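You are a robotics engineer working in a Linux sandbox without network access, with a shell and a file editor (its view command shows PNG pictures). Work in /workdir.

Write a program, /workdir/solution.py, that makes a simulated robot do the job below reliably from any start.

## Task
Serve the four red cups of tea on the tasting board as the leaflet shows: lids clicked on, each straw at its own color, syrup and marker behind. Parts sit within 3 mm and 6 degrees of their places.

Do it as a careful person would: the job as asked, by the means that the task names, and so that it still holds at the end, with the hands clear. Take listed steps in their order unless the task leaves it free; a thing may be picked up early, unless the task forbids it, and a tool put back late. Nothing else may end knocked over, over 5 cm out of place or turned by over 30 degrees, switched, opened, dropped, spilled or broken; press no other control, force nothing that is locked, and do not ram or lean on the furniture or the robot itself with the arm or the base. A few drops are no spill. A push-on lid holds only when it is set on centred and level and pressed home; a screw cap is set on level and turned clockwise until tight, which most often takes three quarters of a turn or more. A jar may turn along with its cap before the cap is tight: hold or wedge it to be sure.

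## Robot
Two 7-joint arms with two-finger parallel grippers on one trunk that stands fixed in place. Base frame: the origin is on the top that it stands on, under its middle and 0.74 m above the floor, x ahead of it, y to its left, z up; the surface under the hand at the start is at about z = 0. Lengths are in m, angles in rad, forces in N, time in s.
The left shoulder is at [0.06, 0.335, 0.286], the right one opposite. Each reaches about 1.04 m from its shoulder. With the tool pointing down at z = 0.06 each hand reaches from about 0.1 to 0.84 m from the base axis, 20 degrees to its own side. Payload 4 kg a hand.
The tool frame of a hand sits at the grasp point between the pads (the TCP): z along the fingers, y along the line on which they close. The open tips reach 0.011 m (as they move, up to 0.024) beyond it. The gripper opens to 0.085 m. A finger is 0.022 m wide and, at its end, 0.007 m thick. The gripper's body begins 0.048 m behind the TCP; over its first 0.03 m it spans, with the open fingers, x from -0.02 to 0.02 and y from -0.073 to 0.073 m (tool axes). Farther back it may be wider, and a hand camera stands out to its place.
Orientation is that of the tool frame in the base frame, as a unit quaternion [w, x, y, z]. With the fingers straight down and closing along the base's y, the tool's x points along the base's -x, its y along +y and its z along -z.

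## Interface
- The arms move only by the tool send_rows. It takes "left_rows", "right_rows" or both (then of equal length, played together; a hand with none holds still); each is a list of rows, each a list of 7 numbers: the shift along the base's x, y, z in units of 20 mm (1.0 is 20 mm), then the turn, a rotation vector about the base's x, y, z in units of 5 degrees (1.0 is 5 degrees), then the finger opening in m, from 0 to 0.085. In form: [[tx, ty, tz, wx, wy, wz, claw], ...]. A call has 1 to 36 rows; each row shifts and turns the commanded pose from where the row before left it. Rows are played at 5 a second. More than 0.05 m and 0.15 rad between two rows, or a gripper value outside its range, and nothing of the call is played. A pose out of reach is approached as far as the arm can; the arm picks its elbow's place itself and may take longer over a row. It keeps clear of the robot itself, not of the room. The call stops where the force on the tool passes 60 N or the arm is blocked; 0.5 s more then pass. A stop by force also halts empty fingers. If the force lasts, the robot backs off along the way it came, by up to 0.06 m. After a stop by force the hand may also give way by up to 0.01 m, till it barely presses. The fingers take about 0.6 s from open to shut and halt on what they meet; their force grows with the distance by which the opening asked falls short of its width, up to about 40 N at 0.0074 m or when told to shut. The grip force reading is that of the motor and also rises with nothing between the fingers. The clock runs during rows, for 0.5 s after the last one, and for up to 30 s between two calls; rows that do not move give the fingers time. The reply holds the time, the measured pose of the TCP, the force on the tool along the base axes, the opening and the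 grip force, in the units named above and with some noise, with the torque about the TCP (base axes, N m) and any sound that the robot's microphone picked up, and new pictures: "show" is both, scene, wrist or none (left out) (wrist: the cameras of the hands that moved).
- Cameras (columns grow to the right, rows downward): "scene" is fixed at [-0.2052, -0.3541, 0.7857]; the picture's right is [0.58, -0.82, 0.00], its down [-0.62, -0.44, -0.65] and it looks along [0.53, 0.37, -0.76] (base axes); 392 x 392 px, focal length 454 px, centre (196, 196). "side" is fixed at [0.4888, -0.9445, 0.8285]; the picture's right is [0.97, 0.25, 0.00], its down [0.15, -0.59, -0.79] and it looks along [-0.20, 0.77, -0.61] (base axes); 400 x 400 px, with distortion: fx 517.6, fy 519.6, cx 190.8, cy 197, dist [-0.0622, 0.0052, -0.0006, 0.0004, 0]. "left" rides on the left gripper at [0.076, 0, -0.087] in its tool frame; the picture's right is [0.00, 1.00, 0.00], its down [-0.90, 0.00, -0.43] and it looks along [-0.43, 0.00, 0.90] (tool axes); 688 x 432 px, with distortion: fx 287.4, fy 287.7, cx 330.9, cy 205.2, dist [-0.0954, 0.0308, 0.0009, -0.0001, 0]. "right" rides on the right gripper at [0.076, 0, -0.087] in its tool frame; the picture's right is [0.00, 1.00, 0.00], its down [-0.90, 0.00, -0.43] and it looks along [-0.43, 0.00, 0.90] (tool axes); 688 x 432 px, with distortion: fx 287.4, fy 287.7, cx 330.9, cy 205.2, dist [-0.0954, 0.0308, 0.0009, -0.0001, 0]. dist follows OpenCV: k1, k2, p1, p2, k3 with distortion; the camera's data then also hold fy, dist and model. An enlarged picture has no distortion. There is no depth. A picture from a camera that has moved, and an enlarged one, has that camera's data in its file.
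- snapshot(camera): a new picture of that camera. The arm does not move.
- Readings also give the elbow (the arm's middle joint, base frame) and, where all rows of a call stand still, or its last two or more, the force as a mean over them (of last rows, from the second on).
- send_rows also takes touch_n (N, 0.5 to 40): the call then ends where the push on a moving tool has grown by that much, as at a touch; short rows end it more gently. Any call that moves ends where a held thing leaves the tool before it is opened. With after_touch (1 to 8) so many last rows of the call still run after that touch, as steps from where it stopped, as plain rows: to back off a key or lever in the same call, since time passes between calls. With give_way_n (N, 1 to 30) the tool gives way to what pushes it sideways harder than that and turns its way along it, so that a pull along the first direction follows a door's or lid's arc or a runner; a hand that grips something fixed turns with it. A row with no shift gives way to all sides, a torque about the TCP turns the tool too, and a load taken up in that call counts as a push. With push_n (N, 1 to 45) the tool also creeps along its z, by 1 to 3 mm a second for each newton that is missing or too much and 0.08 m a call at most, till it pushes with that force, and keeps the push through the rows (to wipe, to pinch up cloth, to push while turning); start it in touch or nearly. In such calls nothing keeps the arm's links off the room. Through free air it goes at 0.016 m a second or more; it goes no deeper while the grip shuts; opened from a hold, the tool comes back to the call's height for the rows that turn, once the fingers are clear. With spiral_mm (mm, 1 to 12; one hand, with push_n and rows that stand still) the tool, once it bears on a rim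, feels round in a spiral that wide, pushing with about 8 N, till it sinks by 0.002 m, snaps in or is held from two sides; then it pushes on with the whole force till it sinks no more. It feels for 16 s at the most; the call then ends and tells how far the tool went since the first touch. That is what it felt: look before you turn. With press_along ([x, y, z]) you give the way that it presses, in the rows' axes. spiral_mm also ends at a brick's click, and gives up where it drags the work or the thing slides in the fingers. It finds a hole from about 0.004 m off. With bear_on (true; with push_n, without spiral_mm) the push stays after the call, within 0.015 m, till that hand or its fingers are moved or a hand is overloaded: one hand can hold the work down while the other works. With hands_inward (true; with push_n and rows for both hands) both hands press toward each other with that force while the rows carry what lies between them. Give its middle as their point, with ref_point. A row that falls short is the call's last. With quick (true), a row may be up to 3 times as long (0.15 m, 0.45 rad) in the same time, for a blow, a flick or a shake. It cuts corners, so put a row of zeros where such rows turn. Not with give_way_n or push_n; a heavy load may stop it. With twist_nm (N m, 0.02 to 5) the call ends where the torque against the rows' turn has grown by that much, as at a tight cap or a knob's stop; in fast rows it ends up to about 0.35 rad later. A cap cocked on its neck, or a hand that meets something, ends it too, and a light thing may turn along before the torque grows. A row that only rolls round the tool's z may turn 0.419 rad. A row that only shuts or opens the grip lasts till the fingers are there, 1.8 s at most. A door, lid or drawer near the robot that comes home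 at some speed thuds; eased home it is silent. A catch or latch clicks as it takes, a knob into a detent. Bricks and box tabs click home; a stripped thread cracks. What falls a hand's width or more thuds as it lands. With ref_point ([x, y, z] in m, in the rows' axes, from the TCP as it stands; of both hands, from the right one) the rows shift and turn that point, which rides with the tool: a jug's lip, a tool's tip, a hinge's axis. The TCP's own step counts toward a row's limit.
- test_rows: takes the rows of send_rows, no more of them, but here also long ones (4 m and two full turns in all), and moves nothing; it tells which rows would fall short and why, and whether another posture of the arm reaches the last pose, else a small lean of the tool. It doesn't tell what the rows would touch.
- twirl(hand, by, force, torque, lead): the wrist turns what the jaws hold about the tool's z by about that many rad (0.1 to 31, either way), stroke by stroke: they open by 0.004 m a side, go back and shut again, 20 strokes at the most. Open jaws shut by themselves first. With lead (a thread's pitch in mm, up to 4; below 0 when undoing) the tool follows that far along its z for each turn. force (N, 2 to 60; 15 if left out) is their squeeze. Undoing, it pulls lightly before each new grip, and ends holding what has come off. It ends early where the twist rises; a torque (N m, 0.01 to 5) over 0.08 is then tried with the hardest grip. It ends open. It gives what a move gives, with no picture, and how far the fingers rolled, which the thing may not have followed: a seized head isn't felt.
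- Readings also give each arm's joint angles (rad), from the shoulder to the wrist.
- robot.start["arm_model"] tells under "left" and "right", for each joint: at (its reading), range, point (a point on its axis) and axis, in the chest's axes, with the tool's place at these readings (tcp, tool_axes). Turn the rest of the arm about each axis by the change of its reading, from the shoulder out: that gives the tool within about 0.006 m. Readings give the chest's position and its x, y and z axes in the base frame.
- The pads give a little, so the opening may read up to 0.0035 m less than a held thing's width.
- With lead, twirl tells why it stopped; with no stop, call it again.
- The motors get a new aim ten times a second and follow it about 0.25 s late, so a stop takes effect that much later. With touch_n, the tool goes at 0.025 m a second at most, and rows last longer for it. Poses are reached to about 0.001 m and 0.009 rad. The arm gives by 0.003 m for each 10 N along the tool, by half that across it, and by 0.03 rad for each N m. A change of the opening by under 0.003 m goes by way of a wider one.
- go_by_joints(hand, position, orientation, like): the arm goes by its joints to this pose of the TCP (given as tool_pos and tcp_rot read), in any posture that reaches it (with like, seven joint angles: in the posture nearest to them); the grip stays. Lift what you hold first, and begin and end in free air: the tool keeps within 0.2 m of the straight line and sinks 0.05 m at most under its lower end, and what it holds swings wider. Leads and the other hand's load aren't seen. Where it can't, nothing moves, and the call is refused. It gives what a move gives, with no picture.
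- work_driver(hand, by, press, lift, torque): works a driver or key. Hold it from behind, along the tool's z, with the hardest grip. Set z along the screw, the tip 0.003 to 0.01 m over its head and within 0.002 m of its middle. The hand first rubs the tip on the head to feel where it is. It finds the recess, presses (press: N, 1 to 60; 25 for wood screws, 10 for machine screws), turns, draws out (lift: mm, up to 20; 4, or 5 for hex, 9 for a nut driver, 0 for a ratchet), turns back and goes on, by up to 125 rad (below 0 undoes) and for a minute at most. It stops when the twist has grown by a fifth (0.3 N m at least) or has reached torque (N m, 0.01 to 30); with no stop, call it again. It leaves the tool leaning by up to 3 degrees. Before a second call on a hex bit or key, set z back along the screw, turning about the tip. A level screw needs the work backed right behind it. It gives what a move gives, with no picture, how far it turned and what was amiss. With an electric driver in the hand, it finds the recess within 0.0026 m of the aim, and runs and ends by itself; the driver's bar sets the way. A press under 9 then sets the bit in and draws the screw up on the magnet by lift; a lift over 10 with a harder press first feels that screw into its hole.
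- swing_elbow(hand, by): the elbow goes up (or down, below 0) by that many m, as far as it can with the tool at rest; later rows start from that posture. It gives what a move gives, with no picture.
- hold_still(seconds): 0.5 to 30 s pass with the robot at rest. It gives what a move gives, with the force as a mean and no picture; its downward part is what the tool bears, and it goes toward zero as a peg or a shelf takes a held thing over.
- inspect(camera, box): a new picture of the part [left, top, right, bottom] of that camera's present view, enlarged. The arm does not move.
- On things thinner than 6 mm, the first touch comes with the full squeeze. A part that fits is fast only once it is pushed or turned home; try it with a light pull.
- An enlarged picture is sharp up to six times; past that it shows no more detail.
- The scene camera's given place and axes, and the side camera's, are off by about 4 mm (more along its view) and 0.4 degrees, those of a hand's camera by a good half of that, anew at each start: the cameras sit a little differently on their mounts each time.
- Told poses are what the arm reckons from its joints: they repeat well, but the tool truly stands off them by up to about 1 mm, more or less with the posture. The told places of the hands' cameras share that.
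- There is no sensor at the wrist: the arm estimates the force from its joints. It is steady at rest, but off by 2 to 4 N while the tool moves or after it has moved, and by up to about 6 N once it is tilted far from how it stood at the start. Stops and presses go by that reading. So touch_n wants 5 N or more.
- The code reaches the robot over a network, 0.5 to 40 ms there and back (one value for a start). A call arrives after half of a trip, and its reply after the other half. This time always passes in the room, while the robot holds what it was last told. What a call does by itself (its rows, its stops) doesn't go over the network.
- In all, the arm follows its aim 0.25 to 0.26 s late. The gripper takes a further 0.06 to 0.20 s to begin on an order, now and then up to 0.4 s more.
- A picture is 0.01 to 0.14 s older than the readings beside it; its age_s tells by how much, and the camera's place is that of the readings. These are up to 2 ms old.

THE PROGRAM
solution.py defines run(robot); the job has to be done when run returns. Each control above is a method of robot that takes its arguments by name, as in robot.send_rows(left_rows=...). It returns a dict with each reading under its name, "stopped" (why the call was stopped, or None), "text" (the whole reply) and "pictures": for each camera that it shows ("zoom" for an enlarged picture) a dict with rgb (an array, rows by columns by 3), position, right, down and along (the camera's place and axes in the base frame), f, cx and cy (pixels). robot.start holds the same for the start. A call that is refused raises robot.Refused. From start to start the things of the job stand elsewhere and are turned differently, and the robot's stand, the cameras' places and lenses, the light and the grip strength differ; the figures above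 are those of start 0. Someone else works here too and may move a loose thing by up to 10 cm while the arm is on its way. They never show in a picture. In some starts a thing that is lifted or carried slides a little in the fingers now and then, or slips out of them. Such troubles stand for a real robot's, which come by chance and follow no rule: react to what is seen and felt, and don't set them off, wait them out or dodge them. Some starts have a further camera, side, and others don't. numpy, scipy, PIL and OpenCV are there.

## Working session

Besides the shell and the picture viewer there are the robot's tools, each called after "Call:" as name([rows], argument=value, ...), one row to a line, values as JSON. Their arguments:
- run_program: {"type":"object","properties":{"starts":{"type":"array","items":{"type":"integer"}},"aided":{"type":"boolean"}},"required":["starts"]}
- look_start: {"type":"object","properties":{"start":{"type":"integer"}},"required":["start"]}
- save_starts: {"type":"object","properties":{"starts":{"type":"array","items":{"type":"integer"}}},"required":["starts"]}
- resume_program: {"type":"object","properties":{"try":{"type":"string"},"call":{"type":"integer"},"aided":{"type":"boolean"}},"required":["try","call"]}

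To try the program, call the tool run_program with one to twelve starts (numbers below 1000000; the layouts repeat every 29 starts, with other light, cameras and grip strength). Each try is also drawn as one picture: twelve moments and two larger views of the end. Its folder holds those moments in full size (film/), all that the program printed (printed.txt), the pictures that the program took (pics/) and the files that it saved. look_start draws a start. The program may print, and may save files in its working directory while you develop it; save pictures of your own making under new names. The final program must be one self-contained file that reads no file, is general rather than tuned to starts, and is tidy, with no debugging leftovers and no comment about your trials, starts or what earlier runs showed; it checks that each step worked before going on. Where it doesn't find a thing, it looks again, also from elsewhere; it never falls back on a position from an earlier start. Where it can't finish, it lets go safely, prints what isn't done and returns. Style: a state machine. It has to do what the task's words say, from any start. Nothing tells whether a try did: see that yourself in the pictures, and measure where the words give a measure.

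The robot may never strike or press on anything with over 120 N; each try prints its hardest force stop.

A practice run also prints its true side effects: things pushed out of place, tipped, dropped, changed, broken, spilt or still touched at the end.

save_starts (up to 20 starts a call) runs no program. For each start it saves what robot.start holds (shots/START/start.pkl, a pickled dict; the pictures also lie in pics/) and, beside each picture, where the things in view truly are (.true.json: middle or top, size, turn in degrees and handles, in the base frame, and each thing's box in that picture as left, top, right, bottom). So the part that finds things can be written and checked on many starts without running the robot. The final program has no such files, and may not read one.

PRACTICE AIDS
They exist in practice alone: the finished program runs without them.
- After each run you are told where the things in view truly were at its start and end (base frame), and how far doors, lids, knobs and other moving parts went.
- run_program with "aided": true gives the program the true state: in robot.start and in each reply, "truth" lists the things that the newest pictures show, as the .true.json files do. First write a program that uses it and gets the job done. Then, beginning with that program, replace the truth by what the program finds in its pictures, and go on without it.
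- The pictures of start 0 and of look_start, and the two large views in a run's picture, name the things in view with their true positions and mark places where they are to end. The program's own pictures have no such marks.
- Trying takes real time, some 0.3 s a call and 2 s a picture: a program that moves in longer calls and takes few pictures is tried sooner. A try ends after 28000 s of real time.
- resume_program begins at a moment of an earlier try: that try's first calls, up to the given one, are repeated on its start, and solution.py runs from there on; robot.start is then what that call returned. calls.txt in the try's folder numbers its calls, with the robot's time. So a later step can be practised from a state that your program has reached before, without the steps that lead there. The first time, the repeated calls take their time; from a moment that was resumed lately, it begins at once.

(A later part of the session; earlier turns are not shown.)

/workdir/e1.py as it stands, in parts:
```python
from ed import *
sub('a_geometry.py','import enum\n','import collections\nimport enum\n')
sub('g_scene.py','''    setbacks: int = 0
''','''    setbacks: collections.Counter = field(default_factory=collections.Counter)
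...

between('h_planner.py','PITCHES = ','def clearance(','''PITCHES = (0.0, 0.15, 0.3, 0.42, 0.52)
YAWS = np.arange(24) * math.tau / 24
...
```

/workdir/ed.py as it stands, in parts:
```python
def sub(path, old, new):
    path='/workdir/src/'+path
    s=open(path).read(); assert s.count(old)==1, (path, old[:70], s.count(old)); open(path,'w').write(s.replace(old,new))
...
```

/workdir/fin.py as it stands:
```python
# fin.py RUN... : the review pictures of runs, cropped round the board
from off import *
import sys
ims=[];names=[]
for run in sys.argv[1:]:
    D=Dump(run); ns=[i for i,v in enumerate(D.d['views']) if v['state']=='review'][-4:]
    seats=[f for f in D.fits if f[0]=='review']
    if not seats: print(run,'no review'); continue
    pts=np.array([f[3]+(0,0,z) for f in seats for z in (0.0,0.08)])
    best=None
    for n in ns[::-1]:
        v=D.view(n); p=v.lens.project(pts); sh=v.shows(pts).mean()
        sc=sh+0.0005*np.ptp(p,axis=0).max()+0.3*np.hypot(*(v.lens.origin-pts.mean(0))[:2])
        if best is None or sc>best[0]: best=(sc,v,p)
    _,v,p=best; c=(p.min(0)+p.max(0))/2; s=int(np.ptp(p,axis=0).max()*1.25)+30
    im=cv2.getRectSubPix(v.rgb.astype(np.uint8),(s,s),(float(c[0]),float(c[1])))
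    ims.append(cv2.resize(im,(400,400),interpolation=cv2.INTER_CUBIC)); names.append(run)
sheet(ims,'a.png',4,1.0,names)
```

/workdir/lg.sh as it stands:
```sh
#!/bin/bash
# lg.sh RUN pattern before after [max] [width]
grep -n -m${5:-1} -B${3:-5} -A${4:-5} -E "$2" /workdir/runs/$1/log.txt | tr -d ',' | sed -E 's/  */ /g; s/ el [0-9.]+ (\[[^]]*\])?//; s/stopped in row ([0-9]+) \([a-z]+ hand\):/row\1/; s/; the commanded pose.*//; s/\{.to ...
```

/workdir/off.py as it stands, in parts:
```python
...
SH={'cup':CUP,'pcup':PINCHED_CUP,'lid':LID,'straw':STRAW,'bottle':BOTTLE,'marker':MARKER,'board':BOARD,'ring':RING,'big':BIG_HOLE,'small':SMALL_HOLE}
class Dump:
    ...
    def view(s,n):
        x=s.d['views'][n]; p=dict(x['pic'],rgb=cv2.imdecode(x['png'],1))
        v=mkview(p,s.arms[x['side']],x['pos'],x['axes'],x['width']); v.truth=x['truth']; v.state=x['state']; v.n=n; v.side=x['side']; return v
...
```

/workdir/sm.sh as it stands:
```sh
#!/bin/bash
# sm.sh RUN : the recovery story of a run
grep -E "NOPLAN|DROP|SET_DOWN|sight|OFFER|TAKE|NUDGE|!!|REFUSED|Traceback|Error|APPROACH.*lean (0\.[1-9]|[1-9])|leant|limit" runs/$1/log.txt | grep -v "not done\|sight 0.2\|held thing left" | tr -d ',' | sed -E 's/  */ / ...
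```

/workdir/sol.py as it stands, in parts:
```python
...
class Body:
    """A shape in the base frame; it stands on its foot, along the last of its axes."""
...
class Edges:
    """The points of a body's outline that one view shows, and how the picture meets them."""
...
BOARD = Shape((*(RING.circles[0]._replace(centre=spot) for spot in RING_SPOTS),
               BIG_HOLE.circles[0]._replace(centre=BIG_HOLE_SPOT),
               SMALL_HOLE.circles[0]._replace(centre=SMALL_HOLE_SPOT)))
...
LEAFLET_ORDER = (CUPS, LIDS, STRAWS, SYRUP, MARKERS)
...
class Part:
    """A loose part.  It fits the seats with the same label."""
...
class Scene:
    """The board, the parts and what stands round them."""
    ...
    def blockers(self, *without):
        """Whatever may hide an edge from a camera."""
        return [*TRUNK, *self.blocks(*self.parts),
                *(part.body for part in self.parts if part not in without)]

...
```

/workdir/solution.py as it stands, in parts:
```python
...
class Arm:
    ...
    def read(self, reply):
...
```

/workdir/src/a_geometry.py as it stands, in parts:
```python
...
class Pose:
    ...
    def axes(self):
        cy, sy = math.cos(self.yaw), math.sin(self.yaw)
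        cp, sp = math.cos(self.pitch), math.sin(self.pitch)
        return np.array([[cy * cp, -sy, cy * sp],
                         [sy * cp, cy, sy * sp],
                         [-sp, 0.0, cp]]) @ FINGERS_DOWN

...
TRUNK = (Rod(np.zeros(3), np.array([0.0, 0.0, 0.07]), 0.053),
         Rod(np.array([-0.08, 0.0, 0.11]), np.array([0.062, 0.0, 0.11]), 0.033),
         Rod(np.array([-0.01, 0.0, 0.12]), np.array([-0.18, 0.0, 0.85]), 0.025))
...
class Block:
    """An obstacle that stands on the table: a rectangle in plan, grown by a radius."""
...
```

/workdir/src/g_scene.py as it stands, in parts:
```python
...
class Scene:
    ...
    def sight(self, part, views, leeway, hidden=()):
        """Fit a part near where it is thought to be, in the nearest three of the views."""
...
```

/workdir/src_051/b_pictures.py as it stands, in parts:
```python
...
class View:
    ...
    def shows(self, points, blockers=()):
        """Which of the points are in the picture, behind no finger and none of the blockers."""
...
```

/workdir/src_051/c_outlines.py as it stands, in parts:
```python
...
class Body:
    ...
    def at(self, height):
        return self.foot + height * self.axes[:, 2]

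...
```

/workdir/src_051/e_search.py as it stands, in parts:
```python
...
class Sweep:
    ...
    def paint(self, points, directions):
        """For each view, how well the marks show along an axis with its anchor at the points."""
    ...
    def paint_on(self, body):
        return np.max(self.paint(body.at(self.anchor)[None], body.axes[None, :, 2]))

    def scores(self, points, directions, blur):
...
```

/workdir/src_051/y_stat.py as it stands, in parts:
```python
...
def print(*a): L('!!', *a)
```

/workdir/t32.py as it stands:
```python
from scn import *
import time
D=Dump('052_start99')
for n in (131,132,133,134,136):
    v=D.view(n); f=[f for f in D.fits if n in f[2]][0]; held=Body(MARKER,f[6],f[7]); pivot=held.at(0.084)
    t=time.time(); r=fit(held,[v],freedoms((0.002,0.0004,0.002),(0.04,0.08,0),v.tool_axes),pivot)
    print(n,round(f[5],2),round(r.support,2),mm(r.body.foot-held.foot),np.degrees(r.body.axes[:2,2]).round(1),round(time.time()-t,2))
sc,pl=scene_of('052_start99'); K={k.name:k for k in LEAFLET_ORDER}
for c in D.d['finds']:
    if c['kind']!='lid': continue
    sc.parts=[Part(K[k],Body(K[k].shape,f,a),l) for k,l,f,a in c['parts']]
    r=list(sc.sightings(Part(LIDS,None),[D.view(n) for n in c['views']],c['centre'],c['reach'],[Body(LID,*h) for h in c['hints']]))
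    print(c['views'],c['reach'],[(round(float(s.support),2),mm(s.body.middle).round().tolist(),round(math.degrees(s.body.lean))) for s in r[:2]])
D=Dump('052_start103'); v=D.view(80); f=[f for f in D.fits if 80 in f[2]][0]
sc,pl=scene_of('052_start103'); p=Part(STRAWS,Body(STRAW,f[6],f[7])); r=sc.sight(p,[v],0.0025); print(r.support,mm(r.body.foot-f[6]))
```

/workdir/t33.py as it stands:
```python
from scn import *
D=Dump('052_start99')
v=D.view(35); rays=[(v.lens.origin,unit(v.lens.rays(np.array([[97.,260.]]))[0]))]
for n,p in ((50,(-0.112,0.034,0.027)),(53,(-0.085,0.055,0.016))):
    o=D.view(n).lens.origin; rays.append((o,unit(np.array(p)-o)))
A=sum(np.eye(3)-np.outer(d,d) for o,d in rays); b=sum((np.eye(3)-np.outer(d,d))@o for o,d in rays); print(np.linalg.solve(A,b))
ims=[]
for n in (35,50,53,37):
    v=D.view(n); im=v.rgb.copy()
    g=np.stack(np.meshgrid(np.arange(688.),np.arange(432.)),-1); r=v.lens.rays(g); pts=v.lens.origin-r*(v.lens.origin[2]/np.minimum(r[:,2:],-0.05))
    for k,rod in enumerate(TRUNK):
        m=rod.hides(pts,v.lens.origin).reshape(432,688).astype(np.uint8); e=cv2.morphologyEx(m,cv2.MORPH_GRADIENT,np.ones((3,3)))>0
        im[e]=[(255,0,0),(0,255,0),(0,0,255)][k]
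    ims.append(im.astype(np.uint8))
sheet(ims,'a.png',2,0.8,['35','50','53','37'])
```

View /workdir/a.png

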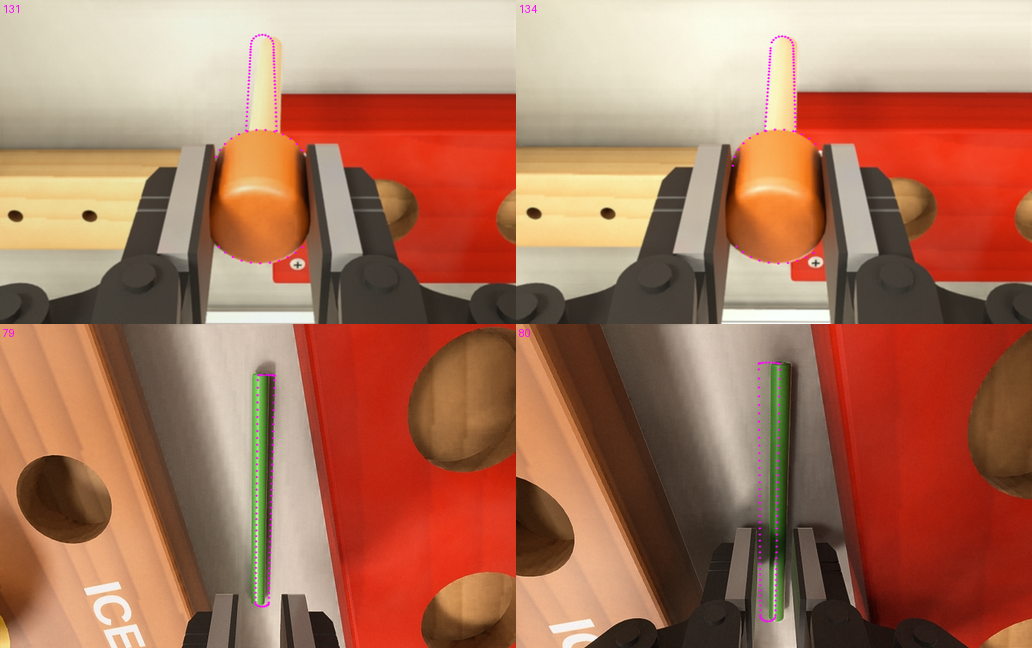

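```bash
cd /workdir && sed -i 's/np.arange(688.),np.arange(432.)/np.arange(1.0*im.shape[1]),np.arange(1.0*im.shape[0])/; s/reshape(432,688)/reshape(im.shape[:2])/; s/ims.append(im.astype(np.uint8))/ims.append(cv2.resize(im.astype(np.uint8),(688,432)))/' t33.py && python3 t33.py
```

```text
[-0.08197304 -0.01683858  0.08649541]
```

View /workdir/a.png

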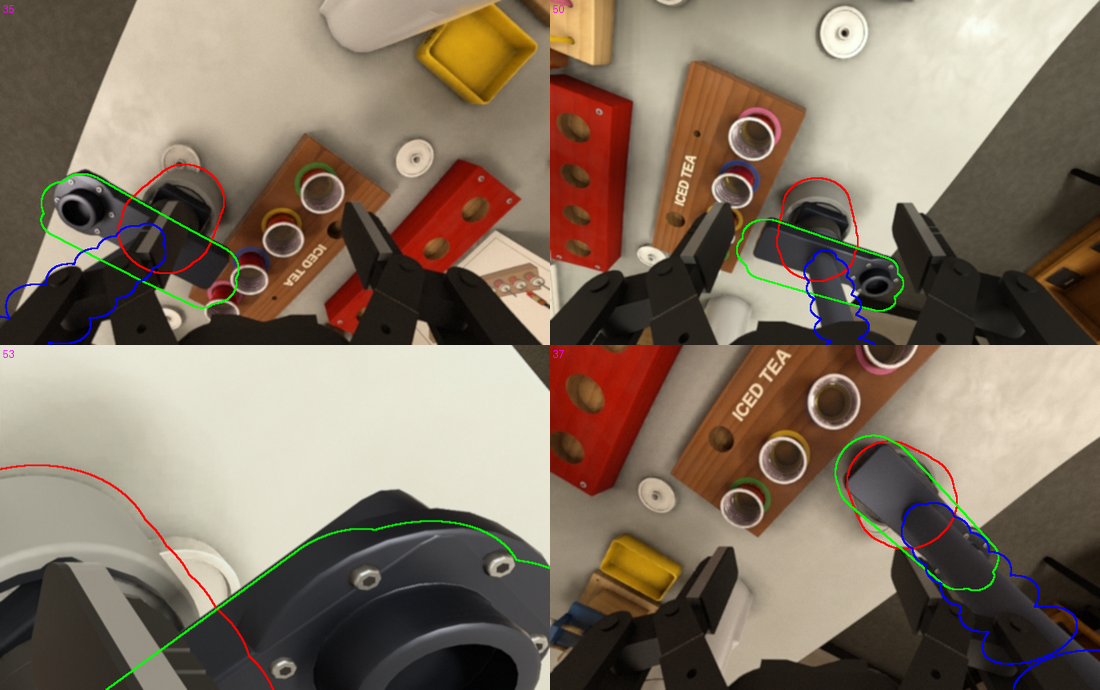

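```bash
cd /workdir && cat > e2.py <<'EOF'
from ed import *
A,B,C,D,E,F,G,H,K=('a_geometry.py','b_pictures.py','c_outlines.py','d_kinds.py','e_search.py','f_arm.py','g_scene.py','h_planner.py','k_job.py')
sub(E,'''        return np.max(self.paint(body.at(self.anchor)[None], body.axes[None, :, 2]))
''','''        """How well the marks show on a body, in the best view that has it in sight."""
        anchor = body.at(self.anchor)[None]
        return np.max(np.multiply(self.paint(anchor, body.axes[None, :, 2]),
                                  [view.shows(anchor, TRUNK) for view in self.views]))
''')
EOF
python3 e2.py && ./build.sh && python3 t32.py | tail -7; ls t2*.py; grep -l "finds" t*.py
```

```text
[34, 35, 36, 37] 0.2 [(0.66, [-33.0, 46.0, 12.0], 161)]
[38, 39, 40, 41] 0.05 [(0.43, [-32.0, 46.0, 11.0], 161), (0.0, [2.0, 13.0, 11.0], 54)]
[42, 43, 44, 45] 0.2 []
[46, 47, 48, 49] 0.2 [(0.89, [-172.0, 458.0, 55.0], 95), (0.86, [-175.0, 493.0, 23.0], 95)]
[50] 0.2 [(0.0, [-96.0, 33.0, 25.0], 130), (0.0, [-79.0, 19.0, 42.0], 130)]
[53, 54] 0.05 [(0.88, [-85.0, 55.0, 16.0], 137), (0.69, [-82.0, 21.0, 48.0], 137)]
0.651102 [ 4.38 -0.41  0.41]
t2.py
t20.py
t21.py
t22.py
t23.py
t24.py
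t25.py
t26.py
t27.py
t28.py
t29.py
t19.py
t20.py
t21.py
t25.py
t26.py
t32.py
```

```bash
cd /workdir && cat > t34.py <<'EOF'
# total share of outline shown, for the best close sighting of every search
from scn import *
import sys,glob
K={k.name:k for k in LEAFLET_ORDER}; out=[]
for path in sorted(glob.glob('runs/04[5-9]*/dump.pkl')+glob.glob('runs/05*/dump.pkl')):
    run=path.split('/')[1]; D=Dump(run)
    for c in D.d.get('finds',[]):
        if c['reach']>0.1: continue
        f=[f for f in D.fits if f[2]==c['views'] and f[0]=='search' and f[1]!='board']
        if not f or f[-1][5]<0.44: continue
        f=f[-1]; sc=Scene(); sc.board=Body(BOARD,*c['board']); sc.stands=[Block(**b) for b in c['stands']]
        sc.parts=[Part(K[k],Body(K[k].shape,ft,a),l) for k,l,ft,a in c['parts']]
        b=Body(SH[f[1]],f[3],f[4]); sh=[Edges(b,D.view(n),sc.blockers()).share_shown for n in c['views']]
        out.append((round(float(sum(sh)),2),run,f[1],round(float(f[5]),2),np.round(sh,2).tolist()))
print(len(out))
for o in sorted(out)[:10]: print(*o)
EOF
python3 t34.py 2>&1 | tail -12
```

```text
121
0.84 052_start99 lid 0.54 [0.84, 0.0]
0.98 048_start0 straw 0.7 [0.53, 0.17, 0.09, 0.19]
1.1 049_start0 marker 0.5 [0.0, 0.13, 0.14, 0.84]
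1.14 052_start104 straw 0.7 [0.58, 0.55, 0.0, 0.0]
1.16 048_start0 straw 0.63 [0.51, 0.1, 0.09, 0.45]
1.83 048_start16 straw 0.72 [1.0, 0.83, 0.0, 0.0]
1.85 045_start72 straw 0.77 [0.85, 0.81, 0.19, 0.0]
1.86 048_start24 straw 0.6 [0.8, 0.76, 0.3, 0.0]
2.0 048_start16 straw 0.8 [1.0, 1.0, 0.0, 0.0]
2.03 048_start24 straw 0.82 [0.88, 0.84, 0.31, 0.0]
```

```bash
cd /workdir && ./build.sh src/z_debug.py && python3 -c "import ast;ast.parse(open('solution.py').read())"
```

```text
(no output)
```

Call:
run_program(starts=[106,107,108,109,110,111,112,113,114,115,116,117])

```text
start 106: the program ran to its end; ended at 590 s after 429 calls; force stops 0; side effects: none; picture: runs/053_start106/film.png
truly, at the start (base frame, m): tasting board middle [0.218, -0.001, 0.016], turned -105.0 degrees; sample cup middle [0.385, 0.218, 0.049], turned -90.0 degrees; reusable straw middle [0.395, -0.18, 0.055], turned -90.0 degrees; sample cup middle [0.385, 0.143, 0.049], turned -90.0 degrees; reusable straw middle [0.395, -0.108, 0.055], turned -90.0 degrees; sample cup middle [0.385, 0.068, 0.049], turned -90.0 degrees; reusable straw middle [0.395, -0.216, 0.055], turned -90.0 degrees; sample cup middle [0.385, -0.007, 0.049], turned -90.0 degrees; reusable straw middle [0.395, -0.144, 0.055], turned -90.0 degrees; syrup bottle middle [0.448, -0.235, 0.038], turned 177.0 degrees; order marker middle [0.395, -0.252, 0.057], turned -90.0 degrees; cup lid middle [0.159, -0.219, 0.007], turned -111.0 degrees; cup lid middle [0.183, 0.226, 0.007], turned -75.0 degrees; cup lid middle [0.29, -0.235, 0.007], turned -102.0 degrees; cup lid middle [0.268, 0.21, 0.007], turned -91.0 degrees; leaflet middle [0.579, 0.005, 0.133], turned -90.0 degrees
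truly, at the end (base frame, m): tasting board middle [0.218, -0.001, 0.016], turned -105.0 degrees; sample cup middle [0.224, 0.114, 0.043], turned 150.0 degrees; reusable straw middle [0.223, 0.114, 0.071], turned 165.0 degrees; sample cup middle [0.203, 0.044, 0.043], turned -105.0 degrees; reusable straw middle [0.203, 0.043, 0.071], turned -90.0 degrees; sample cup middle [0.184, -0.03, 0.043], turned -151.0 degrees; reusable straw middle [0.183, -0.03, 0.071], turned 0.0 degrees; sample cup middle [0.165, -0.102, 0.043], turned -45.0 degrees; reusable straw middle [0.165, -0.103, 0.071], turned 161.0 degrees; syrup bottle middle [0.278, 0.061, 0.052], turned -32.0 degrees; order marker middle [0.24, -0.083, 0.06], turned 90.0 degrees; cup lid middle [0.165, -0.102, 0.068], turned 174.0 degrees; cup lid middle [0.203, 0.044, 0.068], turned 120.0 degrees; cup lid middle [0.184, -0.03, 0.068], turned -57.0 degrees; cup lid middle [0.224, 0.114, 0.068], turned 119.0 degrees; thumb knob middle [0.235, 0.581, 0.123], turned -90.0 degrees
searches 0
calls 429 views 97 clock 589.6 cpu 57 setbacks 0

start 107: the program ran to its end; ended at 748 s after 508 calls; force stops 0; side effects: none; picture: runs/053_start107/film.png
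truly, at the start (base frame, m): tasting board middle [0.242, 0.003, 0.016], turned -95.0 degrees; sample cup middle [0.385, 0.218, 0.049], turned -90.0 degrees; reusable straw middle [0.395, -0.18, 0.055], turned -90.0 degrees; sample cup middle [0.385, 0.143, 0.049], turned -90.0 degrees; reusable straw middle [0.395, -0.108, 0.055], turned -90.0 degrees; sample cup middle [0.385, 0.068, 0.049], turned -90.0 degrees; reusable straw middle [0.395, -0.216, 0.055], turned -90.0 degrees; sample cup middle [0.385, -0.007, 0.049], turned -90.0 degrees; reusable straw middle [0.395, -0.144, 0.055], turned -90.0 degrees; syrup bottle middle [0.263, -0.293, 0.038], turned 117.0 degrees; order marker middle [0.395, -0.252, 0.057], turned -90.0 degrees; cup lid middle [0.103, -0.183, 0.007], turned -95.0 degrees; cup lid middle [0.116, 0.237, 0.007], turned -81.0 degrees; cup lid middle [0.296, -0.208, 0.007], turned -111.0 degrees; cup lid middle [0.279, 0.25, 0.007], turned 132.0 degrees; leaflet middle [0.559, -0.048, 0.133], turned -90.0 degrees
truly, at the end (base frame, m): tasting board middle [0.242, 0.003, 0.016], turned -95.0 degrees; sample cup middle [0.225, 0.117, 0.043], turned 151.0 degrees; reusable straw middle [0.225, 0.117, 0.071], turned 29.0 degrees; sample cup middle [0.219, 0.044, 0.043], turned -106.0 degrees; reusable straw middle [0.219, 0.044, 0.071], turned 0.0 degrees; sample cup middle [0.214, -0.033, 0.043], turned -154.0 degrees; reusable straw middle [0.214, -0.033, 0.071], turned 21.0 degrees; sample cup middle [0.208, -0.108, 0.043], turned -45.0 degrees; reusable straw middle [0.209, -0.108, 0.071], turned 15.0 degrees; syrup bottle middle [0.29, 0.074, 0.052], turned 57.0 degrees; order marker middle [0.277, -0.077, 0.06], turned 90.0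 degrees; cup lid middle [0.214, -0.033, 0.068], turned -35.0 degrees; cup lid middle [0.219, 0.044, 0.068], turned -126.0 degrees; cup lid middle [0.208, -0.108, 0.068], turned -141.0 degrees; cup lid middle [0.225, 0.117, 0.068], turned 133.0 degrees; thumb knob middle [0.235, 0.581, 0.123], turned -90.0 degrees
carry: the right arm stopped: stopped in row 19 (right hand): the held thing left the tool; the commanded pose is now the measured one
searches 1
calls 508 views 109 clock 747.7 cpu 68 setbacks 1

start 108: the program ran to its end; ended at 588 s after 425 calls; force stops 0; side effects: none; picture: runs/053_start108/film.png
truly, at the start (base frame, m): tasting board middle [0.289, -0.038, 0.016], turned -96.0 degrees; sample cup middle [0.435, 0.168, 0.049], turned -90.0 degrees; reusable straw middle [0.445, -0.23, 0.055], turned -90.0 degrees; sample cup middle [0.435, 0.093, 0.049], turned -90.0 degrees; reusable straw middle [0.445, -0.158, 0.055], turned -90.0 degrees; sample cup middle [0.435, 0.018, 0.049], turned -90.0 degrees; reusable straw middle [0.445, -0.266, 0.055], turned -90.0 degrees; sample cup middle [0.435, -0.057, 0.049], turned -90.0 degrees; reusable straw middle [0.445, -0.194, 0.055], turned -90.0 degrees; syrup bottle middle [0.179, -0.242, 0.038], turned 6.0 degrees; order marker middle [0.445, -0.302, 0.057], turned -90.0 degrees; cup lid middle [0.252, -0.245, 0.007], turned -91.0 degrees; cup lid middle [0.158, 0.207, 0.007], turned 131.0 degrees; cup lid middle [0.343, -0.251, 0.007], turned -114.0 degrees; cup lid middle [0.308, 0.193, 0.007], turned -166.0 degrees; leaflet middle [0.598, -0.028, 0.133], turned -92.0 degrees
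truly, at the end (base frame, m): tasting board middle [0.289, -0.038, 0.016], turned -96.0 degrees; sample cup middle [0.276, 0.077, 0.043], turned -27.0 degrees; reusable straw middle [0.275, 0.077, 0.071], turned 0.0 degrees; sample cup middle [0.268, 0.002, 0.043], turned -154.0 degrees; reusable straw middle [0.268, 0.002, 0.071], turned 0.0 degrees; sample cup middle [0.26, -0.073, 0.043], turned -109.0 degrees; reusable straw middle [0.26, -0.074, 0.071], turned 0.0 degrees; sample cup middle [0.252, -0.148, 0.043], turned -45.0 degrees; reusable straw middle [0.252, -0.148, 0.071], turned 0.0 degrees; syrup bottle middle [0.338, 0.031, 0.052], turned -114.0 degrees; order marker middle [0.322, -0.118, 0.06], turned 102.0 degrees; cup lid middle [0.252, -0.148, 0.068], turned -75.0 degrees; cup lid middle [0.268, 0.002, 0.069], turned -20.0 degrees; cup lid middle [0.26, -0.073, 0.068], turned 126.0 degrees; cup lid middle [0.276, 0.077, 0.068], turned -175.0 degrees; muddler middle [0.31, -0.573, 0.053], turned -90.0 degrees
searches 0
calls 425 views 97 clock 588.1 cpu 56 setbacks 0

start 109: the program ran to its end; ended at 534 s after 394 calls; force stops 0; side effects: none; picture: runs/053_start109/film.png
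truly, at the start (base frame, m): tasting board middle [0.24, -0.332, 0.016], turned -85.0 degrees; sample cup middle [0.436, -0.133, 0.049], turned -86.0 degrees; reusable straw middle [0.445, -0.53, 0.055], turned -90.0 degrees; sample cup middle [0.435, -0.207, 0.049], turned -90.0 degrees; reusable straw middle [0.445, -0.458, 0.055], turned -90.0 degrees; sample cup middle [0.435, -0.282, 0.049], turned -90.0 degrees; reusable straw middle [0.445, -0.566, 0.055], turned -90.0 degrees; sample cup middle [0.435, -0.357, 0.049], turned -90.0 degrees; reusable straw middle [0.445, -0.494, 0.055], turned -90.0 degrees; syrup bottle middle [0.076, -0.63, 0.038], turned 72.0 degrees; order marker middle [0.445, -0.602, 0.057], turned -90.0 degrees; cup lid middle [0.194, -0.584, 0.007], turned -19.0 degrees; cup lid middle [0.234, -0.113, 0.007], turned -111.0 degrees; cup lid middle [0.295, -0.61, 0.007], turned -99.0 degrees; cup lid middle [0.35, -0.115, 0.007], turned -107.0 degrees; thumb knob middle [0.285, 0.119, 0.123], turned -90.0 degrees
truly, at the end (base frame, m): tasting board middle [0.24, -0.332, 0.016], turned -85.0 degrees; sample cup middle [0.207, -0.222, 0.043], turned -150.0 degrees; reusable straw middle [0.207, -0.222, 0.071], turned 0.0 degrees; sample cup middle [0.211, -0.298, 0.043], turned -90.0 degrees; reusable straw middle [0.211, -0.298, 0.071], turned 0.0 degrees; sample cup middle [0.219, -0.372, 0.043], turned -136.0 degrees; reusable straw middle [0.219, -0.372, 0.071], turned 105.0 degrees; sample cup middle [0.224, -0.447, 0.043], turned -121.0 degrees; reusable straw middle [0.224, -0.447, 0.071], turned -76.0 degrees; syrup bottle middle [0.277, -0.255, 0.052], turned -153.0 degrees; order marker middle [0.288, -0.403, 0.06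], turned 75.0 degrees; cup lid middle [0.224, -0.447, 0.068], turned 26.0 degrees; cup lid middle [0.207, -0.222, 0.068], turned -112.0 degrees; cup lid middle [0.219, -0.372, 0.068], turned -25.0 degrees; cup lid middle [0.211, -0.298, 0.068], turned -2.0 degrees; dropper bottle middle [0.31, -0.815, 0.038], turned -90.0 degrees
searches 0
calls 394 views 97 clock 534.1 cpu 42 setbacks 0

start 110: the program ran to its end; ended at 587 s after 421 calls; force stops 0; side effects: none; picture: runs/053_start110/film.png
truly, at the start (base frame, m): tasting board middle [0.317, -0.035, 0.016], turned -87.0 degrees; sample cup middle [0.435, 0.167, 0.049], turned -90.0 degrees; reusable straw middle [0.445, -0.23, 0.055], turned -90.0 degrees; sample cup middle [0.435, 0.092, 0.049], turned -90.0 degrees; reusable straw middle [0.445, -0.158, 0.055], turned -90.0 degrees; sample cup middle [0.435, 0.017, 0.049], turned -90.0 degrees; reusable straw middle [0.445, -0.266, 0.055], turned -90.0 degrees; sample cup middle [0.435, -0.058, 0.049], turned -90.0 degrees; reusable straw middle [0.445, -0.194, 0.055], turned -90.0 degrees; syrup bottle middle [0.181, -0.165, 0.038], turned 163.0 degrees; order marker middle [0.445, -0.302, 0.057], turned -90.0 degrees; cup lid middle [0.177, -0.282, 0.007], turned -86.0 degrees; cup lid middle [0.16, 0.128, 0.007], turned -91.0 degrees; cup lid middle [0.291, -0.309, 0.007], turned -126.0 degrees; cup lid middle [0.253, 0.208, 0.007], turned 71.0 degrees; leaflet middle [0.58, 0.029, 0.133], turned -91.0 degrees
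truly, at the end (base frame, m): tasting board middle [0.317, -0.035, 0.016], turned -87.0 degrees; sample cup middle [0.285, 0.078, 0.043], turned -13.0 degrees; reusable straw middle [0.285, 0.079, 0.071], turned 0.0 degrees; sample cup middle [0.29, 0.002, 0.043], turned -91.0 degrees; reusable straw middle [0.29, 0.003, 0.071], turned 180.0 degrees; sample cup middle [0.293, -0.073, 0.043], turned -91.0 degrees; reusable straw middle [0.293, -0.073, 0.071], turned 0.0 degrees; sample cup middle [0.298, -0.15, 0.043], turned -152.0 degrees; reusable straw middle [0.297, -0.149, 0.071], turned -180.0 degrees; syrup bottle middle [0.355, 0.042, 0.052], turned 163.0 degrees; order marker middle [0.362, -0.107, 0.06], turned 105.0 degrees; cup lid middle [0.293, -0.073, 0.068], turned -86.0 degrees; cup lid middle [0.29, 0.002, 0.068], turned 149.0 degrees; cup lid middle [0.298, -0.15, 0.068], turned -141.0 degrees; cup lid middle [0.285, 0.078, 0.068], turned 86.0 degrees; muddler middle [0.31, -0.573, 0.053], turned -90.0 degrees
searches 0
calls 421 views 97 clock 587.1 cpu 56 setbacks 0

start 111: the program ran to its end; ended at 583 s after 422 calls; force stops 0; side effects: none; picture: runs/053_start111/film.png
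truly, at the start (base frame, m): tasting board middle [0.277, -0.053, 0.016], turned -88.0 degrees; sample cup middle [0.435, 0.168, 0.049], turned -90.0 degrees; reusable straw middle [0.445, -0.23, 0.055], turned -90.0 degrees; sample cup middle [0.435, 0.093, 0.049], turned -90.0 degrees; reusable straw middle [0.445, -0.158, 0.055], turned -90.0 degrees; sample cup middle [0.435, 0.018, 0.049], turned -90.0 degrees; reusable straw middle [0.445, -0.266, 0.055], turned -90.0 degrees; sample cup middle [0.435, -0.057, 0.049], turned -90.0 degrees; reusable straw middle [0.445, -0.194, 0.055], turned -90.0 degrees; syrup bottle middle [0.098, -0.047, 0.038], turned 150.0 degrees; order marker middle [0.445, -0.302, 0.057], turned -90.0 degrees; cup lid middle [0.153, -0.282, 0.007], turned -72.0 degrees; cup lid middle [0.189, 0.191, 0.007], turned -94.0 degrees; cup lid middle [0.274, -0.274, 0.007], turned -161.0 degrees; cup lid middle [0.355, 0.156, 0.007], turned 119.0 degrees; leaflet middle [0.616, 0.024, 0.133], turned -90.0 degrees
truly, at the end (base frame, m): tasting board middle [0.277, -0.053, 0.016], turned -88.0 degrees; sample cup middle [0.247, 0.06, 0.043], turned -28.0 degrees; reusable straw middle [0.247, 0.06, 0.071], turned 0.0 degrees; sample cup middle [0.25, -0.015, 0.043], turned -74.0 degrees; reusable straw middle [0.25, -0.015, 0.071], turned 180.0 degrees; sample cup middle [0.253, -0.092, 0.043], turned -151.0 degrees; reusable straw middle [0.253, -0.092, 0.071], turned 0.0 degrees; sample cup middle [0.256, -0.167, 0.043], turned -30.0 degrees; reusable straw middle [0.256, -0.167, 0.071], turned 180.0 degrees; syrup bottle middle [0.317, 0.023, 0.052], turned -179.0 degrees; order marker middle [0.322, -0.126, 0.06], turned 105.0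 degrees; cup lid middle [0.253, -0.092, 0.068], turned -41.0 degrees; cup lid middle [0.247, 0.06, 0.068], turned 146.0 degrees; cup lid middle [0.256, -0.167, 0.068], turned 140.0 degrees; cup lid middle [0.25, -0.015, 0.068], turned -137.0 degrees; bearing bridge middle [0.285, 0.475, 0.112], turned -90.0 degrees
searches 0
calls 422 views 97 clock 583.3 cpu 55 setbacks 0

start 112: the program ran to its end; ended at 581 s after 433 calls; force stops 0; side effects: none; picture: runs/053_start112/film.png
truly, at the start (base frame, m): tasting board middle [0.298, -0.042, 0.016], turned -93.0 degrees; sample cup middle [0.435, 0.167, 0.049], turned -90.0 degrees; reusable straw middle [0.445, -0.23, 0.055], turned -90.0 degrees; sample cup middle [0.435, 0.092, 0.049], turned -90.0 degrees; reusable straw middle [0.445, -0.158, 0.055], turned -90.0 degrees; sample cup middle [0.435, 0.017, 0.049], turned -90.0 degrees; reusable straw middle [0.445, -0.266, 0.055], turned -90.0 degrees; sample cup middle [0.435, -0.058, 0.049], turned -90.0 degrees; reusable straw middle [0.445, -0.194, 0.055], turned -90.0 degrees; syrup bottle middle [0.424, -0.407, 0.038], turned -175.0 degrees; order marker middle [0.445, -0.302, 0.057], turned -90.0 degrees; cup lid middle [0.173, -0.178, 0.007], turned -99.0 degrees; cup lid middle [0.194, 0.205, 0.007], turned -63.0 degrees; cup lid middle [0.222, -0.304, 0.007], turned -54.0 degrees; cup lid middle [0.297, 0.21, 0.007], turned -79.0 degrees; leaflet middle [0.598, -0.109, 0.133], turned -91.0 degrees
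truly, at the end (base frame, m): tasting board middle [0.298, -0.042, 0.016], turned -93.0 degrees; sample cup middle [0.279, 0.072, 0.043], turned -58.0 degrees; reusable straw middle [0.278, 0.072, 0.071], turned 0.0 degrees; sample cup middle [0.275, -0.003, 0.043], turned -151.0 degrees; reusable straw middle [0.275, -0.003, 0.071], turned 0.0 degrees; sample cup middle [0.272, -0.078, 0.043], turned -106.0 degrees; reusable straw middle [0.271, -0.078, 0.071], turned 0.0 degrees; sample cup middle [0.268, -0.153, 0.043], turned -45.0 degrees; reusable straw middle [0.267, -0.153, 0.071], turned 0.0 degrees; syrup bottle middle [0.343, 0.03, 0.052], turned -84.0 degrees; order marker middle [0.336, -0.119, 0.06], turned 104.0 degrees; cup lid middle [0.272, -0.078, 0.068], turned -100.0 degrees; cup lid middle [0.275, -0.003, 0.068], turned 177.0 degrees; cup lid middle [0.268, -0.153, 0.068], turned -69.0 degrees; cup lid middle [0.279, 0.072, 0.068], turned -108.0 degrees; muddler middle [0.31, -0.573, 0.053], turned -90.0 degrees
searches 0
calls 433 views 97 clock 581.0 cpu 56 setbacks 0

start 113: the program ran to its end; ended at 608 s after 435 calls; force stops 0; side effects: none; picture: runs/053_start113/film.png
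truly, at the start (base frame, m): tasting board middle [0.279, -0.043, 0.016], turned -89.0 degrees; sample cup middle [0.435, 0.168, 0.049], turned -90.0 degrees; reusable straw middle [0.445, -0.23, 0.055], turned -90.0 degrees; sample cup middle [0.435, 0.093, 0.049], turned -90.0 degrees; reusable straw middle [0.445, -0.158, 0.055], turned -90.0 degrees; sample cup middle [0.433, 0.018, 0.049], turned -88.0 degrees; reusable straw middle [0.445, -0.266, 0.055], turned -90.0 degrees; sample cup middle [0.435, -0.057, 0.049], turned -90.0 degrees; reusable straw middle [0.445, -0.194, 0.055], turned -90.0 degrees; syrup bottle middle [0.161, -0.25, 0.038], turned 156.0 degrees; order marker middle [0.445, -0.302, 0.057], turned -90.0 degrees; cup lid middle [0.243, -0.288, 0.007], turned -68.0 degrees; cup lid middle [0.232, 0.212, 0.007], turned -58.0 degrees; cup lid middle [0.344, -0.295, 0.007], turned 24.0 degrees; cup lid middle [0.353, 0.203, 0.007], turned -95.0 degrees; leaflet middle [0.628, -0.047, 0.133], turned -91.0 degrees
truly, at the end (base frame, m): tasting board middle [0.279, -0.043, 0.016], turned -89.0 degrees; sample cup middle [0.252, 0.07, 0.043], turned -43.0 degrees; reusable straw middle [0.252, 0.069, 0.071], turned 0.0 degrees; sample cup middle [0.253, -0.006, 0.043], turned -92.0 degrees; reusable straw middle [0.252, -0.005, 0.071], turned -165.0 degrees; sample cup middle [0.255, -0.081, 0.043], turned -148.0 degrees; reusable straw middle [0.255, -0.081, 0.071], turned 0.0 degrees; sample cup middle [0.256, -0.157, 0.043], turned -31.0 degrees; reusable straw middle [0.256, -0.157, 0.071], turned 180.0 degrees; syrup bottle middle [0.32, 0.033, 0.052], turned 170.0 degrees; order marker middle [0.322, -0.118, 0.06], turned 105.0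 degrees; cup lid middle [0.256, -0.157, 0.068], turned -9.0 degrees; cup lid middle [0.252, 0.07, 0.068], turned 137.0 degrees; cup lid middle [0.255, -0.081, 0.068], turned -19.0 degrees; cup lid middle [0.253, -0.006, 0.068], turned -138.0 degrees; bearing bridge middle [0.285, 0.475, 0.112], turned -90.0 degrees
searches 0
calls 435 views 97 clock 607.6 cpu 60 setbacks 0

start 114: the program ran to its end; ended at 682 s after 497 calls; force stops 0; side effects: none; picture: runs/053_start114/film.png
truly, at the start (base frame, m): tasting board middle [0.265, 0.006, 0.016], turned -87.0 degrees; sample cup middle [0.385, 0.218, 0.049], turned -90.0 degrees; reusable straw middle [0.395, -0.18, 0.055], turned -90.0 degrees; sample cup middle [0.385, 0.143, 0.049], turned -90.0 degrees; reusable straw middle [0.395, -0.108, 0.055], turned -90.0 degrees; sample cup middle [0.385, 0.068, 0.049], turned -90.0 degrees; reusable straw middle [0.395, -0.216, 0.055], turned -90.0 degrees; sample cup middle [0.385, -0.007, 0.049], turned -90.0 degrees; reusable straw middle [0.395, -0.144, 0.055], turned -90.0 degrees; syrup bottle middle [0.121, -0.082, 0.038], turned -124.0 degrees; order marker middle [0.395, -0.252, 0.057], turned -90.0 degrees; cup lid middle [0.117, -0.193, 0.007], turned -98.0 degrees; cup lid middle [0.099, 0.184, 0.007], turned -87.0 degrees; cup lid middle [0.299, -0.229, 0.007], turned -87.0 degrees; cup lid middle [0.275, 0.237, 0.007], turned -105.0 degrees; leaflet middle [0.549, 0.037, 0.133], turned -95.0 degrees
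truly, at the end (base frame, m): tasting board middle [0.265, 0.006, 0.016], turned -87.0 degrees; sample cup middle [0.233, 0.118, 0.043], turned 148.0 degrees; reusable straw middle [0.233, 0.118, 0.071], turned 0.0 degrees; sample cup middle [0.237, 0.043, 0.043], turned -92.0 degrees; reusable straw middle [0.236, 0.044, 0.071], turned -90.0 degrees; sample cup middle [0.243, -0.032, 0.043], turned -96.0 degrees; reusable straw middle [0.243, -0.032, 0.071], turned 0.0 degrees; sample cup middle [0.247, -0.109, 0.043], turned -153.0 degrees; reusable straw middle [0.247, -0.109, 0.071], turned 15.0 degrees; syrup bottle middle [0.303, 0.084, 0.052], turned 146.0 degrees; order marker middle [0.312, -0.067, 0.06], turned 90.0 degrees; cup lid middle [0.243, -0.032, 0.068], turned -43.0 degrees; cup lid middle [0.237, 0.043, 0.068], turned 156.0 degrees; cup lid middle [0.247, -0.109, 0.068], turned -75.0 degrees; cup lid middle [0.233, 0.118, 0.068], turned -94.0 degrees; thumb knob middle [0.235, 0.581, 0.123], turned -90.0 degrees
searches 1
calls 497 views 106 clock 681.7 cpu 73 setbacks 0

start 115: the program ran to its end; ended at 631 s after 447 calls; force stops 0; side effects: none; picture: runs/053_start115/film.png
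truly, at the start (base frame, m): tasting board middle [0.246, 0.017, 0.016], turned -82.0 degrees; sample cup middle [0.385, 0.218, 0.049], turned -90.0 degrees; reusable straw middle [0.395, -0.18, 0.055], turned -90.0 degrees; sample cup middle [0.385, 0.143, 0.049], turned -90.0 degrees; reusable straw middle [0.395, -0.108, 0.055], turned -90.0 degrees; sample cup middle [0.385, 0.068, 0.049], turned -90.0 degrees; reusable straw middle [0.395, -0.216, 0.055], turned -90.0 degrees; sample cup middle [0.385, -0.007, 0.049], turned -90.0 degrees; reusable straw middle [0.395, -0.144, 0.055], turned -90.0 degrees; syrup bottle middle [0.328, -0.341, 0.038], turned -46.0 degrees; order marker middle [0.395, -0.252, 0.057], turned -90.0 degrees; cup lid middle [0.071, -0.137, 0.007], turned -107.0 degrees; cup lid middle [0.198, 0.239, 0.007], turned -9.0 degrees; cup lid middle [0.287, -0.258, 0.007], turned -76.0 degrees; cup lid middle [0.28, 0.25, 0.007], turned -91.0 degrees; leaflet middle [0.552, -0.091, 0.133], turned -89.0 degrees
truly, at the end (base frame, m): tasting board middle [0.246, 0.017, 0.016], turned -82.0 degrees; sample cup middle [0.203, 0.125, 0.043], turned 151.0 degrees; reusable straw middle [0.204, 0.125, 0.071], turned 165.0 degrees; sample cup middle [0.215, 0.052, 0.043], turned -91.0 degrees; reusable straw middle [0.215, 0.052, 0.071], turned -112.0 degrees; sample cup middle [0.227, -0.024, 0.043], turned -91.0 degrees; reusable straw middle [0.227, -0.024, 0.071], turned 0.0 degrees; sample cup middle [0.237, -0.099, 0.043], turned -152.0 degrees; reusable straw middle [0.237, -0.099, 0.071], turned 180.0 degrees; syrup bottle middle [0.277, 0.097, 0.052], turned -1.0 degrees; order marker middle [0.298, -0.051, 0.06], turned 90.0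 degrees; cup lid middle [0.227, -0.024, 0.068], turned -98.0 degrees; cup lid middle [0.203, 0.125, 0.068], turned -174.0 degrees; cup lid middle [0.237, -0.099, 0.068], turned -152.0 degrees; cup lid middle [0.215, 0.052, 0.068], turned -152.0 degrees; thumb knob middle [0.235, 0.581, 0.123], turned -90.0 degrees
carry: the left arm stopped: stopped in row 12 (left hand): the held thing left the tool; the commanded pose is now the measured one
searches 1
calls 447 views 107 clock 630.7 cpu 69 setbacks 1

start 116: the program ran to its end; ended at 612 s after 430 calls; force stops 0; side effects: none; picture: runs/053_start116/film.png
truly, at the start (base frame, m): tasting board middle [0.223, 0.005, 0.016], turned -89.0 degrees; sample cup middle [0.385, 0.218, 0.049], turned -90.0 degrees; reusable straw middle [0.395, -0.18, 0.055], turned -90.0 degrees; sample cup middle [0.385, 0.143, 0.049], turned -90.0 degrees; reusable straw middle [0.395, -0.108, 0.055], turned -90.0 degrees; sample cup middle [0.385, 0.068, 0.049], turned -90.0 degrees; reusable straw middle [0.395, -0.216, 0.055], turned -90.0 degrees; sample cup middle [0.385, -0.007, 0.049], turned -90.0 degrees; reusable straw middle [0.395, -0.144, 0.055], turned -90.0 degrees; syrup bottle middle [0.239, -0.292, 0.038], turned -80.0 degrees; order marker middle [0.395, -0.252, 0.057], turned -90.0 degrees; cup lid middle [0.138, -0.202, 0.007], turned -91.0 degrees; cup lid middle [0.057, 0.195, 0.007], turned -95.0 degrees; cup lid middle [0.336, -0.244, 0.007], turned -79.0 degrees; cup lid middle [0.217, 0.244, 0.007], turned -62.0 degrees; leaflet middle [0.558, 0.052, 0.133], turned -95.0 degrees
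truly, at the end (base frame, m): tasting board middle [0.224, 0.005, 0.016], turned -89.0 degrees; sample cup middle [0.196, 0.117, 0.043], turned 150.0 degrees; reusable straw middle [0.195, 0.117, 0.071], turned 165.0 degrees; sample cup middle [0.197, 0.044, 0.043], turned -94.0 degrees; reusable straw middle [0.197, 0.044, 0.071], turned -90.0 degrees; sample cup middle [0.199, -0.034, 0.043], turned -153.0 degrees; reusable straw middle [0.199, -0.034, 0.071], turned 0.0 degrees; sample cup middle [0.2, -0.107, 0.043], turned -29.0 degrees; reusable straw middle [0.199, -0.107, 0.071], turned -180.0 degrees; syrup bottle middle [0.265, 0.08, 0.052], turned -156.0 degrees; order marker middle [0.266, -0.07, 0.06], turned 90.0 degrees; cup lid middle [0.199, -0.034, 0.068], turned -147.0 degrees; cup lid middle [0.197, 0.044, 0.068], turned 100.0 degrees; cup lid middle [0.2, -0.107, 0.068], turned 162.0 degrees; cup lid middle [0.196, 0.117, 0.068], turned 133.0 degrees; thumb knob middle [0.235, 0.581, 0.123], turned -90.0 degrees
searches 0
calls 430 views 97 clock 612.0 cpu 53 setbacks 0

start 117: the program ran to its end; ended at 819 s after 533 calls; force stops 0; side effects: none; picture: runs/053_start117/film.png
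truly, at the start (base frame, m): tasting board middle [0.193, -0.001, 0.016], turned -83.0 degrees; sample cup middle [0.385, 0.218, 0.049], turned -90.0 degrees; reusable straw middle [0.395, -0.18, 0.055], turned -90.0 degrees; sample cup middle [0.385, 0.143, 0.049], turned -90.0 degrees; reusable straw middle [0.395, -0.108, 0.055], turned -90.0 degrees; sample cup middle [0.385, 0.068, 0.049], turned -90.0 degrees; reusable straw middle [0.395, -0.216, 0.055], turned -90.0 degrees; sample cup middle [0.385, -0.007, 0.049], turned -89.0 degrees; reusable straw middle [0.395, -0.144, 0.055], turned -90.0 degrees; syrup bottle middle [0.194, -0.302, 0.038], turned -90.0 degrees; order marker middle [0.395, -0.252, 0.057], turned -90.0 degrees; cup lid middle [0.185, -0.214, 0.007], turned -99.0 degrees; cup lid middle [0.117, 0.232, 0.007], turned -122.0 degrees; cup lid middle [0.267, -0.245, 0.007], turned 102.0 degrees; cup lid middle [0.261, 0.225, 0.007], turned -73.0 degrees; leaflet middle [0.55, 0.036, 0.133], turned -97.0 degrees
truly, at the end (base frame, m): tasting board middle [0.193, -0.001, 0.016], turned -83.0 degrees; sample cup middle [0.154, 0.108, 0.043], turned 150.0 degrees; reusable straw middle [0.153, 0.108, 0.071], turned 0.0 degrees; sample cup middle [0.163, 0.035, 0.043], turned -95.0 degrees; reusable straw middle [0.163, 0.035, 0.071], turned 0.0 degrees; sample cup middle [0.171, -0.042, 0.043], turned -33.0 degrees; reusable straw middle [0.172, -0.042, 0.071], turned 0.0 degrees; sample cup middle [0.182, -0.117, 0.043], turned -154.0 degrees; reusable straw middle [0.182, -0.116, 0.071], turned 15.0 degrees; syrup bottle middle [0.226, 0.078, 0.052], turned -135.0 degrees; order marker middle [0.243, -0.071, 0.06], turned 153.0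 degrees; cup lid middle [0.182, -0.117, 0.068], turned 156.0 degrees; cup lid middle [0.154, 0.108, 0.068], turned -122.0 degrees; cup lid middle [0.171, -0.042, 0.068], turned -153.0 degrees; cup lid middle [0.163, 0.035, 0.068], turned -58.0 degrees; thumb knob middle [0.235, 0.581, 0.123], turned -90.0 degrees
carry: the right arm stopped: stopped in row 13 (right hand): the held thing left the tool; the commanded pose is now the measured one
carry: the marker has left the fingers
searches 2
calls 533 views 121 clock 818.6 cpu 78 setbacks 2
```

```bash
cd /workdir && cp -r src src_053 && for s in 107 114 115 117; do echo == $s; ./sm.sh 053_start$s 150; done; ./lg.sh 053_start117 "has left the fingers" 12 2 1 150; python3 fin.py 053_start{106..117}
```

```text
== 107
 543.5 sight 0.05 straw [81 82 83 84] 0.79 [355.0 -104.2 2.2] lean 90 
 554.5 APPROACH the blue straw left cost 12.6 yaw 1.88 slant 1.32 h 0.014 [340.7 -58.9 2.1] lean 1.57
 577.6 OFFER
 584.6 TAKE
== 114
 296.1 sight 0.05 lid [44 45 46 47] 0.81 [229.1 -226.7 5.9] lean 0 
== 115
 359.4 sight 0.05 lid [57 58 59 60] 0.81 [101.1 -116.0 6.4] lean 0 
== 117
 581.4 sight 0.05 marker [93 94 95 96] 0.66 [314.8 -114.0 7.5] lean 85 
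 595.1 APPROACH the marker left cost 5.6 yaw 2.29 slant -1.48 h 0.043 [347.6 -151.4 2.8] lean 1.48
 612.3 OFFER
 624.0 TAKE
 668.7 !! carry: the marker has left the fingers
 705.9 sight 0.05 marker [105 106 107 108] 0.68 [299.4 -106.4 27.3] lean 61 
 720.0 APPROACH the marker left cost 6.2 yaw 0.61 slant 1.32 h 0.033 [335.3 -81.3 3.1] lean 1.07
 738.8 OFFER
 746.2 TAKE
558- 636.0 fit marker [99] 0.39 [359.9 11.8 340.6] d [-0.0 -6.5 -4.9] lean [0.0 -35.8] 
559- 637.2 #436 r 3r [360.4 -84.7 461.2] F [1.7 -0.6 0.8] w 0.0353 0.1
560- 640.1 #437 r 12r [360.0 -53.0 422.1] F [1.8 -0.5 1.7] w 0.0353 0.1 T 
561- 640.1 fit marker [100] 0.39 [359.9 10.7 340.2] d [0.0 -1.2 -0.4] lean [0.0 -35.1] 
562- 641.1 #439 r 2r [360.1 -52.8 422.3] F [-0.4 -1.0 1.7] w 0.0353 0.0
563- 642.7 #440 r 1r [360.3 -52.6 422.8] F [0.2 1.2 3.7] w 0.022 25.4
564- 643.6 #441 l 1r [360.3 0.4 390.5] F [0.5 0.1 0.3] w 0.0144 0.1
565- 645.6 #442 l 7r [359.8 61.1 455.7] F [0.2 1.8 1.0] w 0.0144 0.0
566- 657.9 #443 go_by_joints [342.4 604.2 359.9] el [0.1139 0.3899 0.699] [-0.78 0.19 0.0 1.47 0.0 1.48 2.36] 
567- 665.7 #444 go_by_joints [359.3 -0.3 389.2] el [0.1601 -0.244 0.6851] [0.75 0.32 -0.12 1.21 0.04 1.61 2.31] 
568- 665.7 CARRY
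569- 668.7 #446 r 12r [300.1 -71.4 161.5] F [0.4 -0.8 0.4] w 0.0148 0.1 
570: 668.7 !! carry: the marker has left the fingers
571- 668.7 RECOVER
572- 669.6 #447 r 1r [300.1 -71.5 161.7] F [0.6 -1.3 0.6] w 0.035 0.1heard: thud
```

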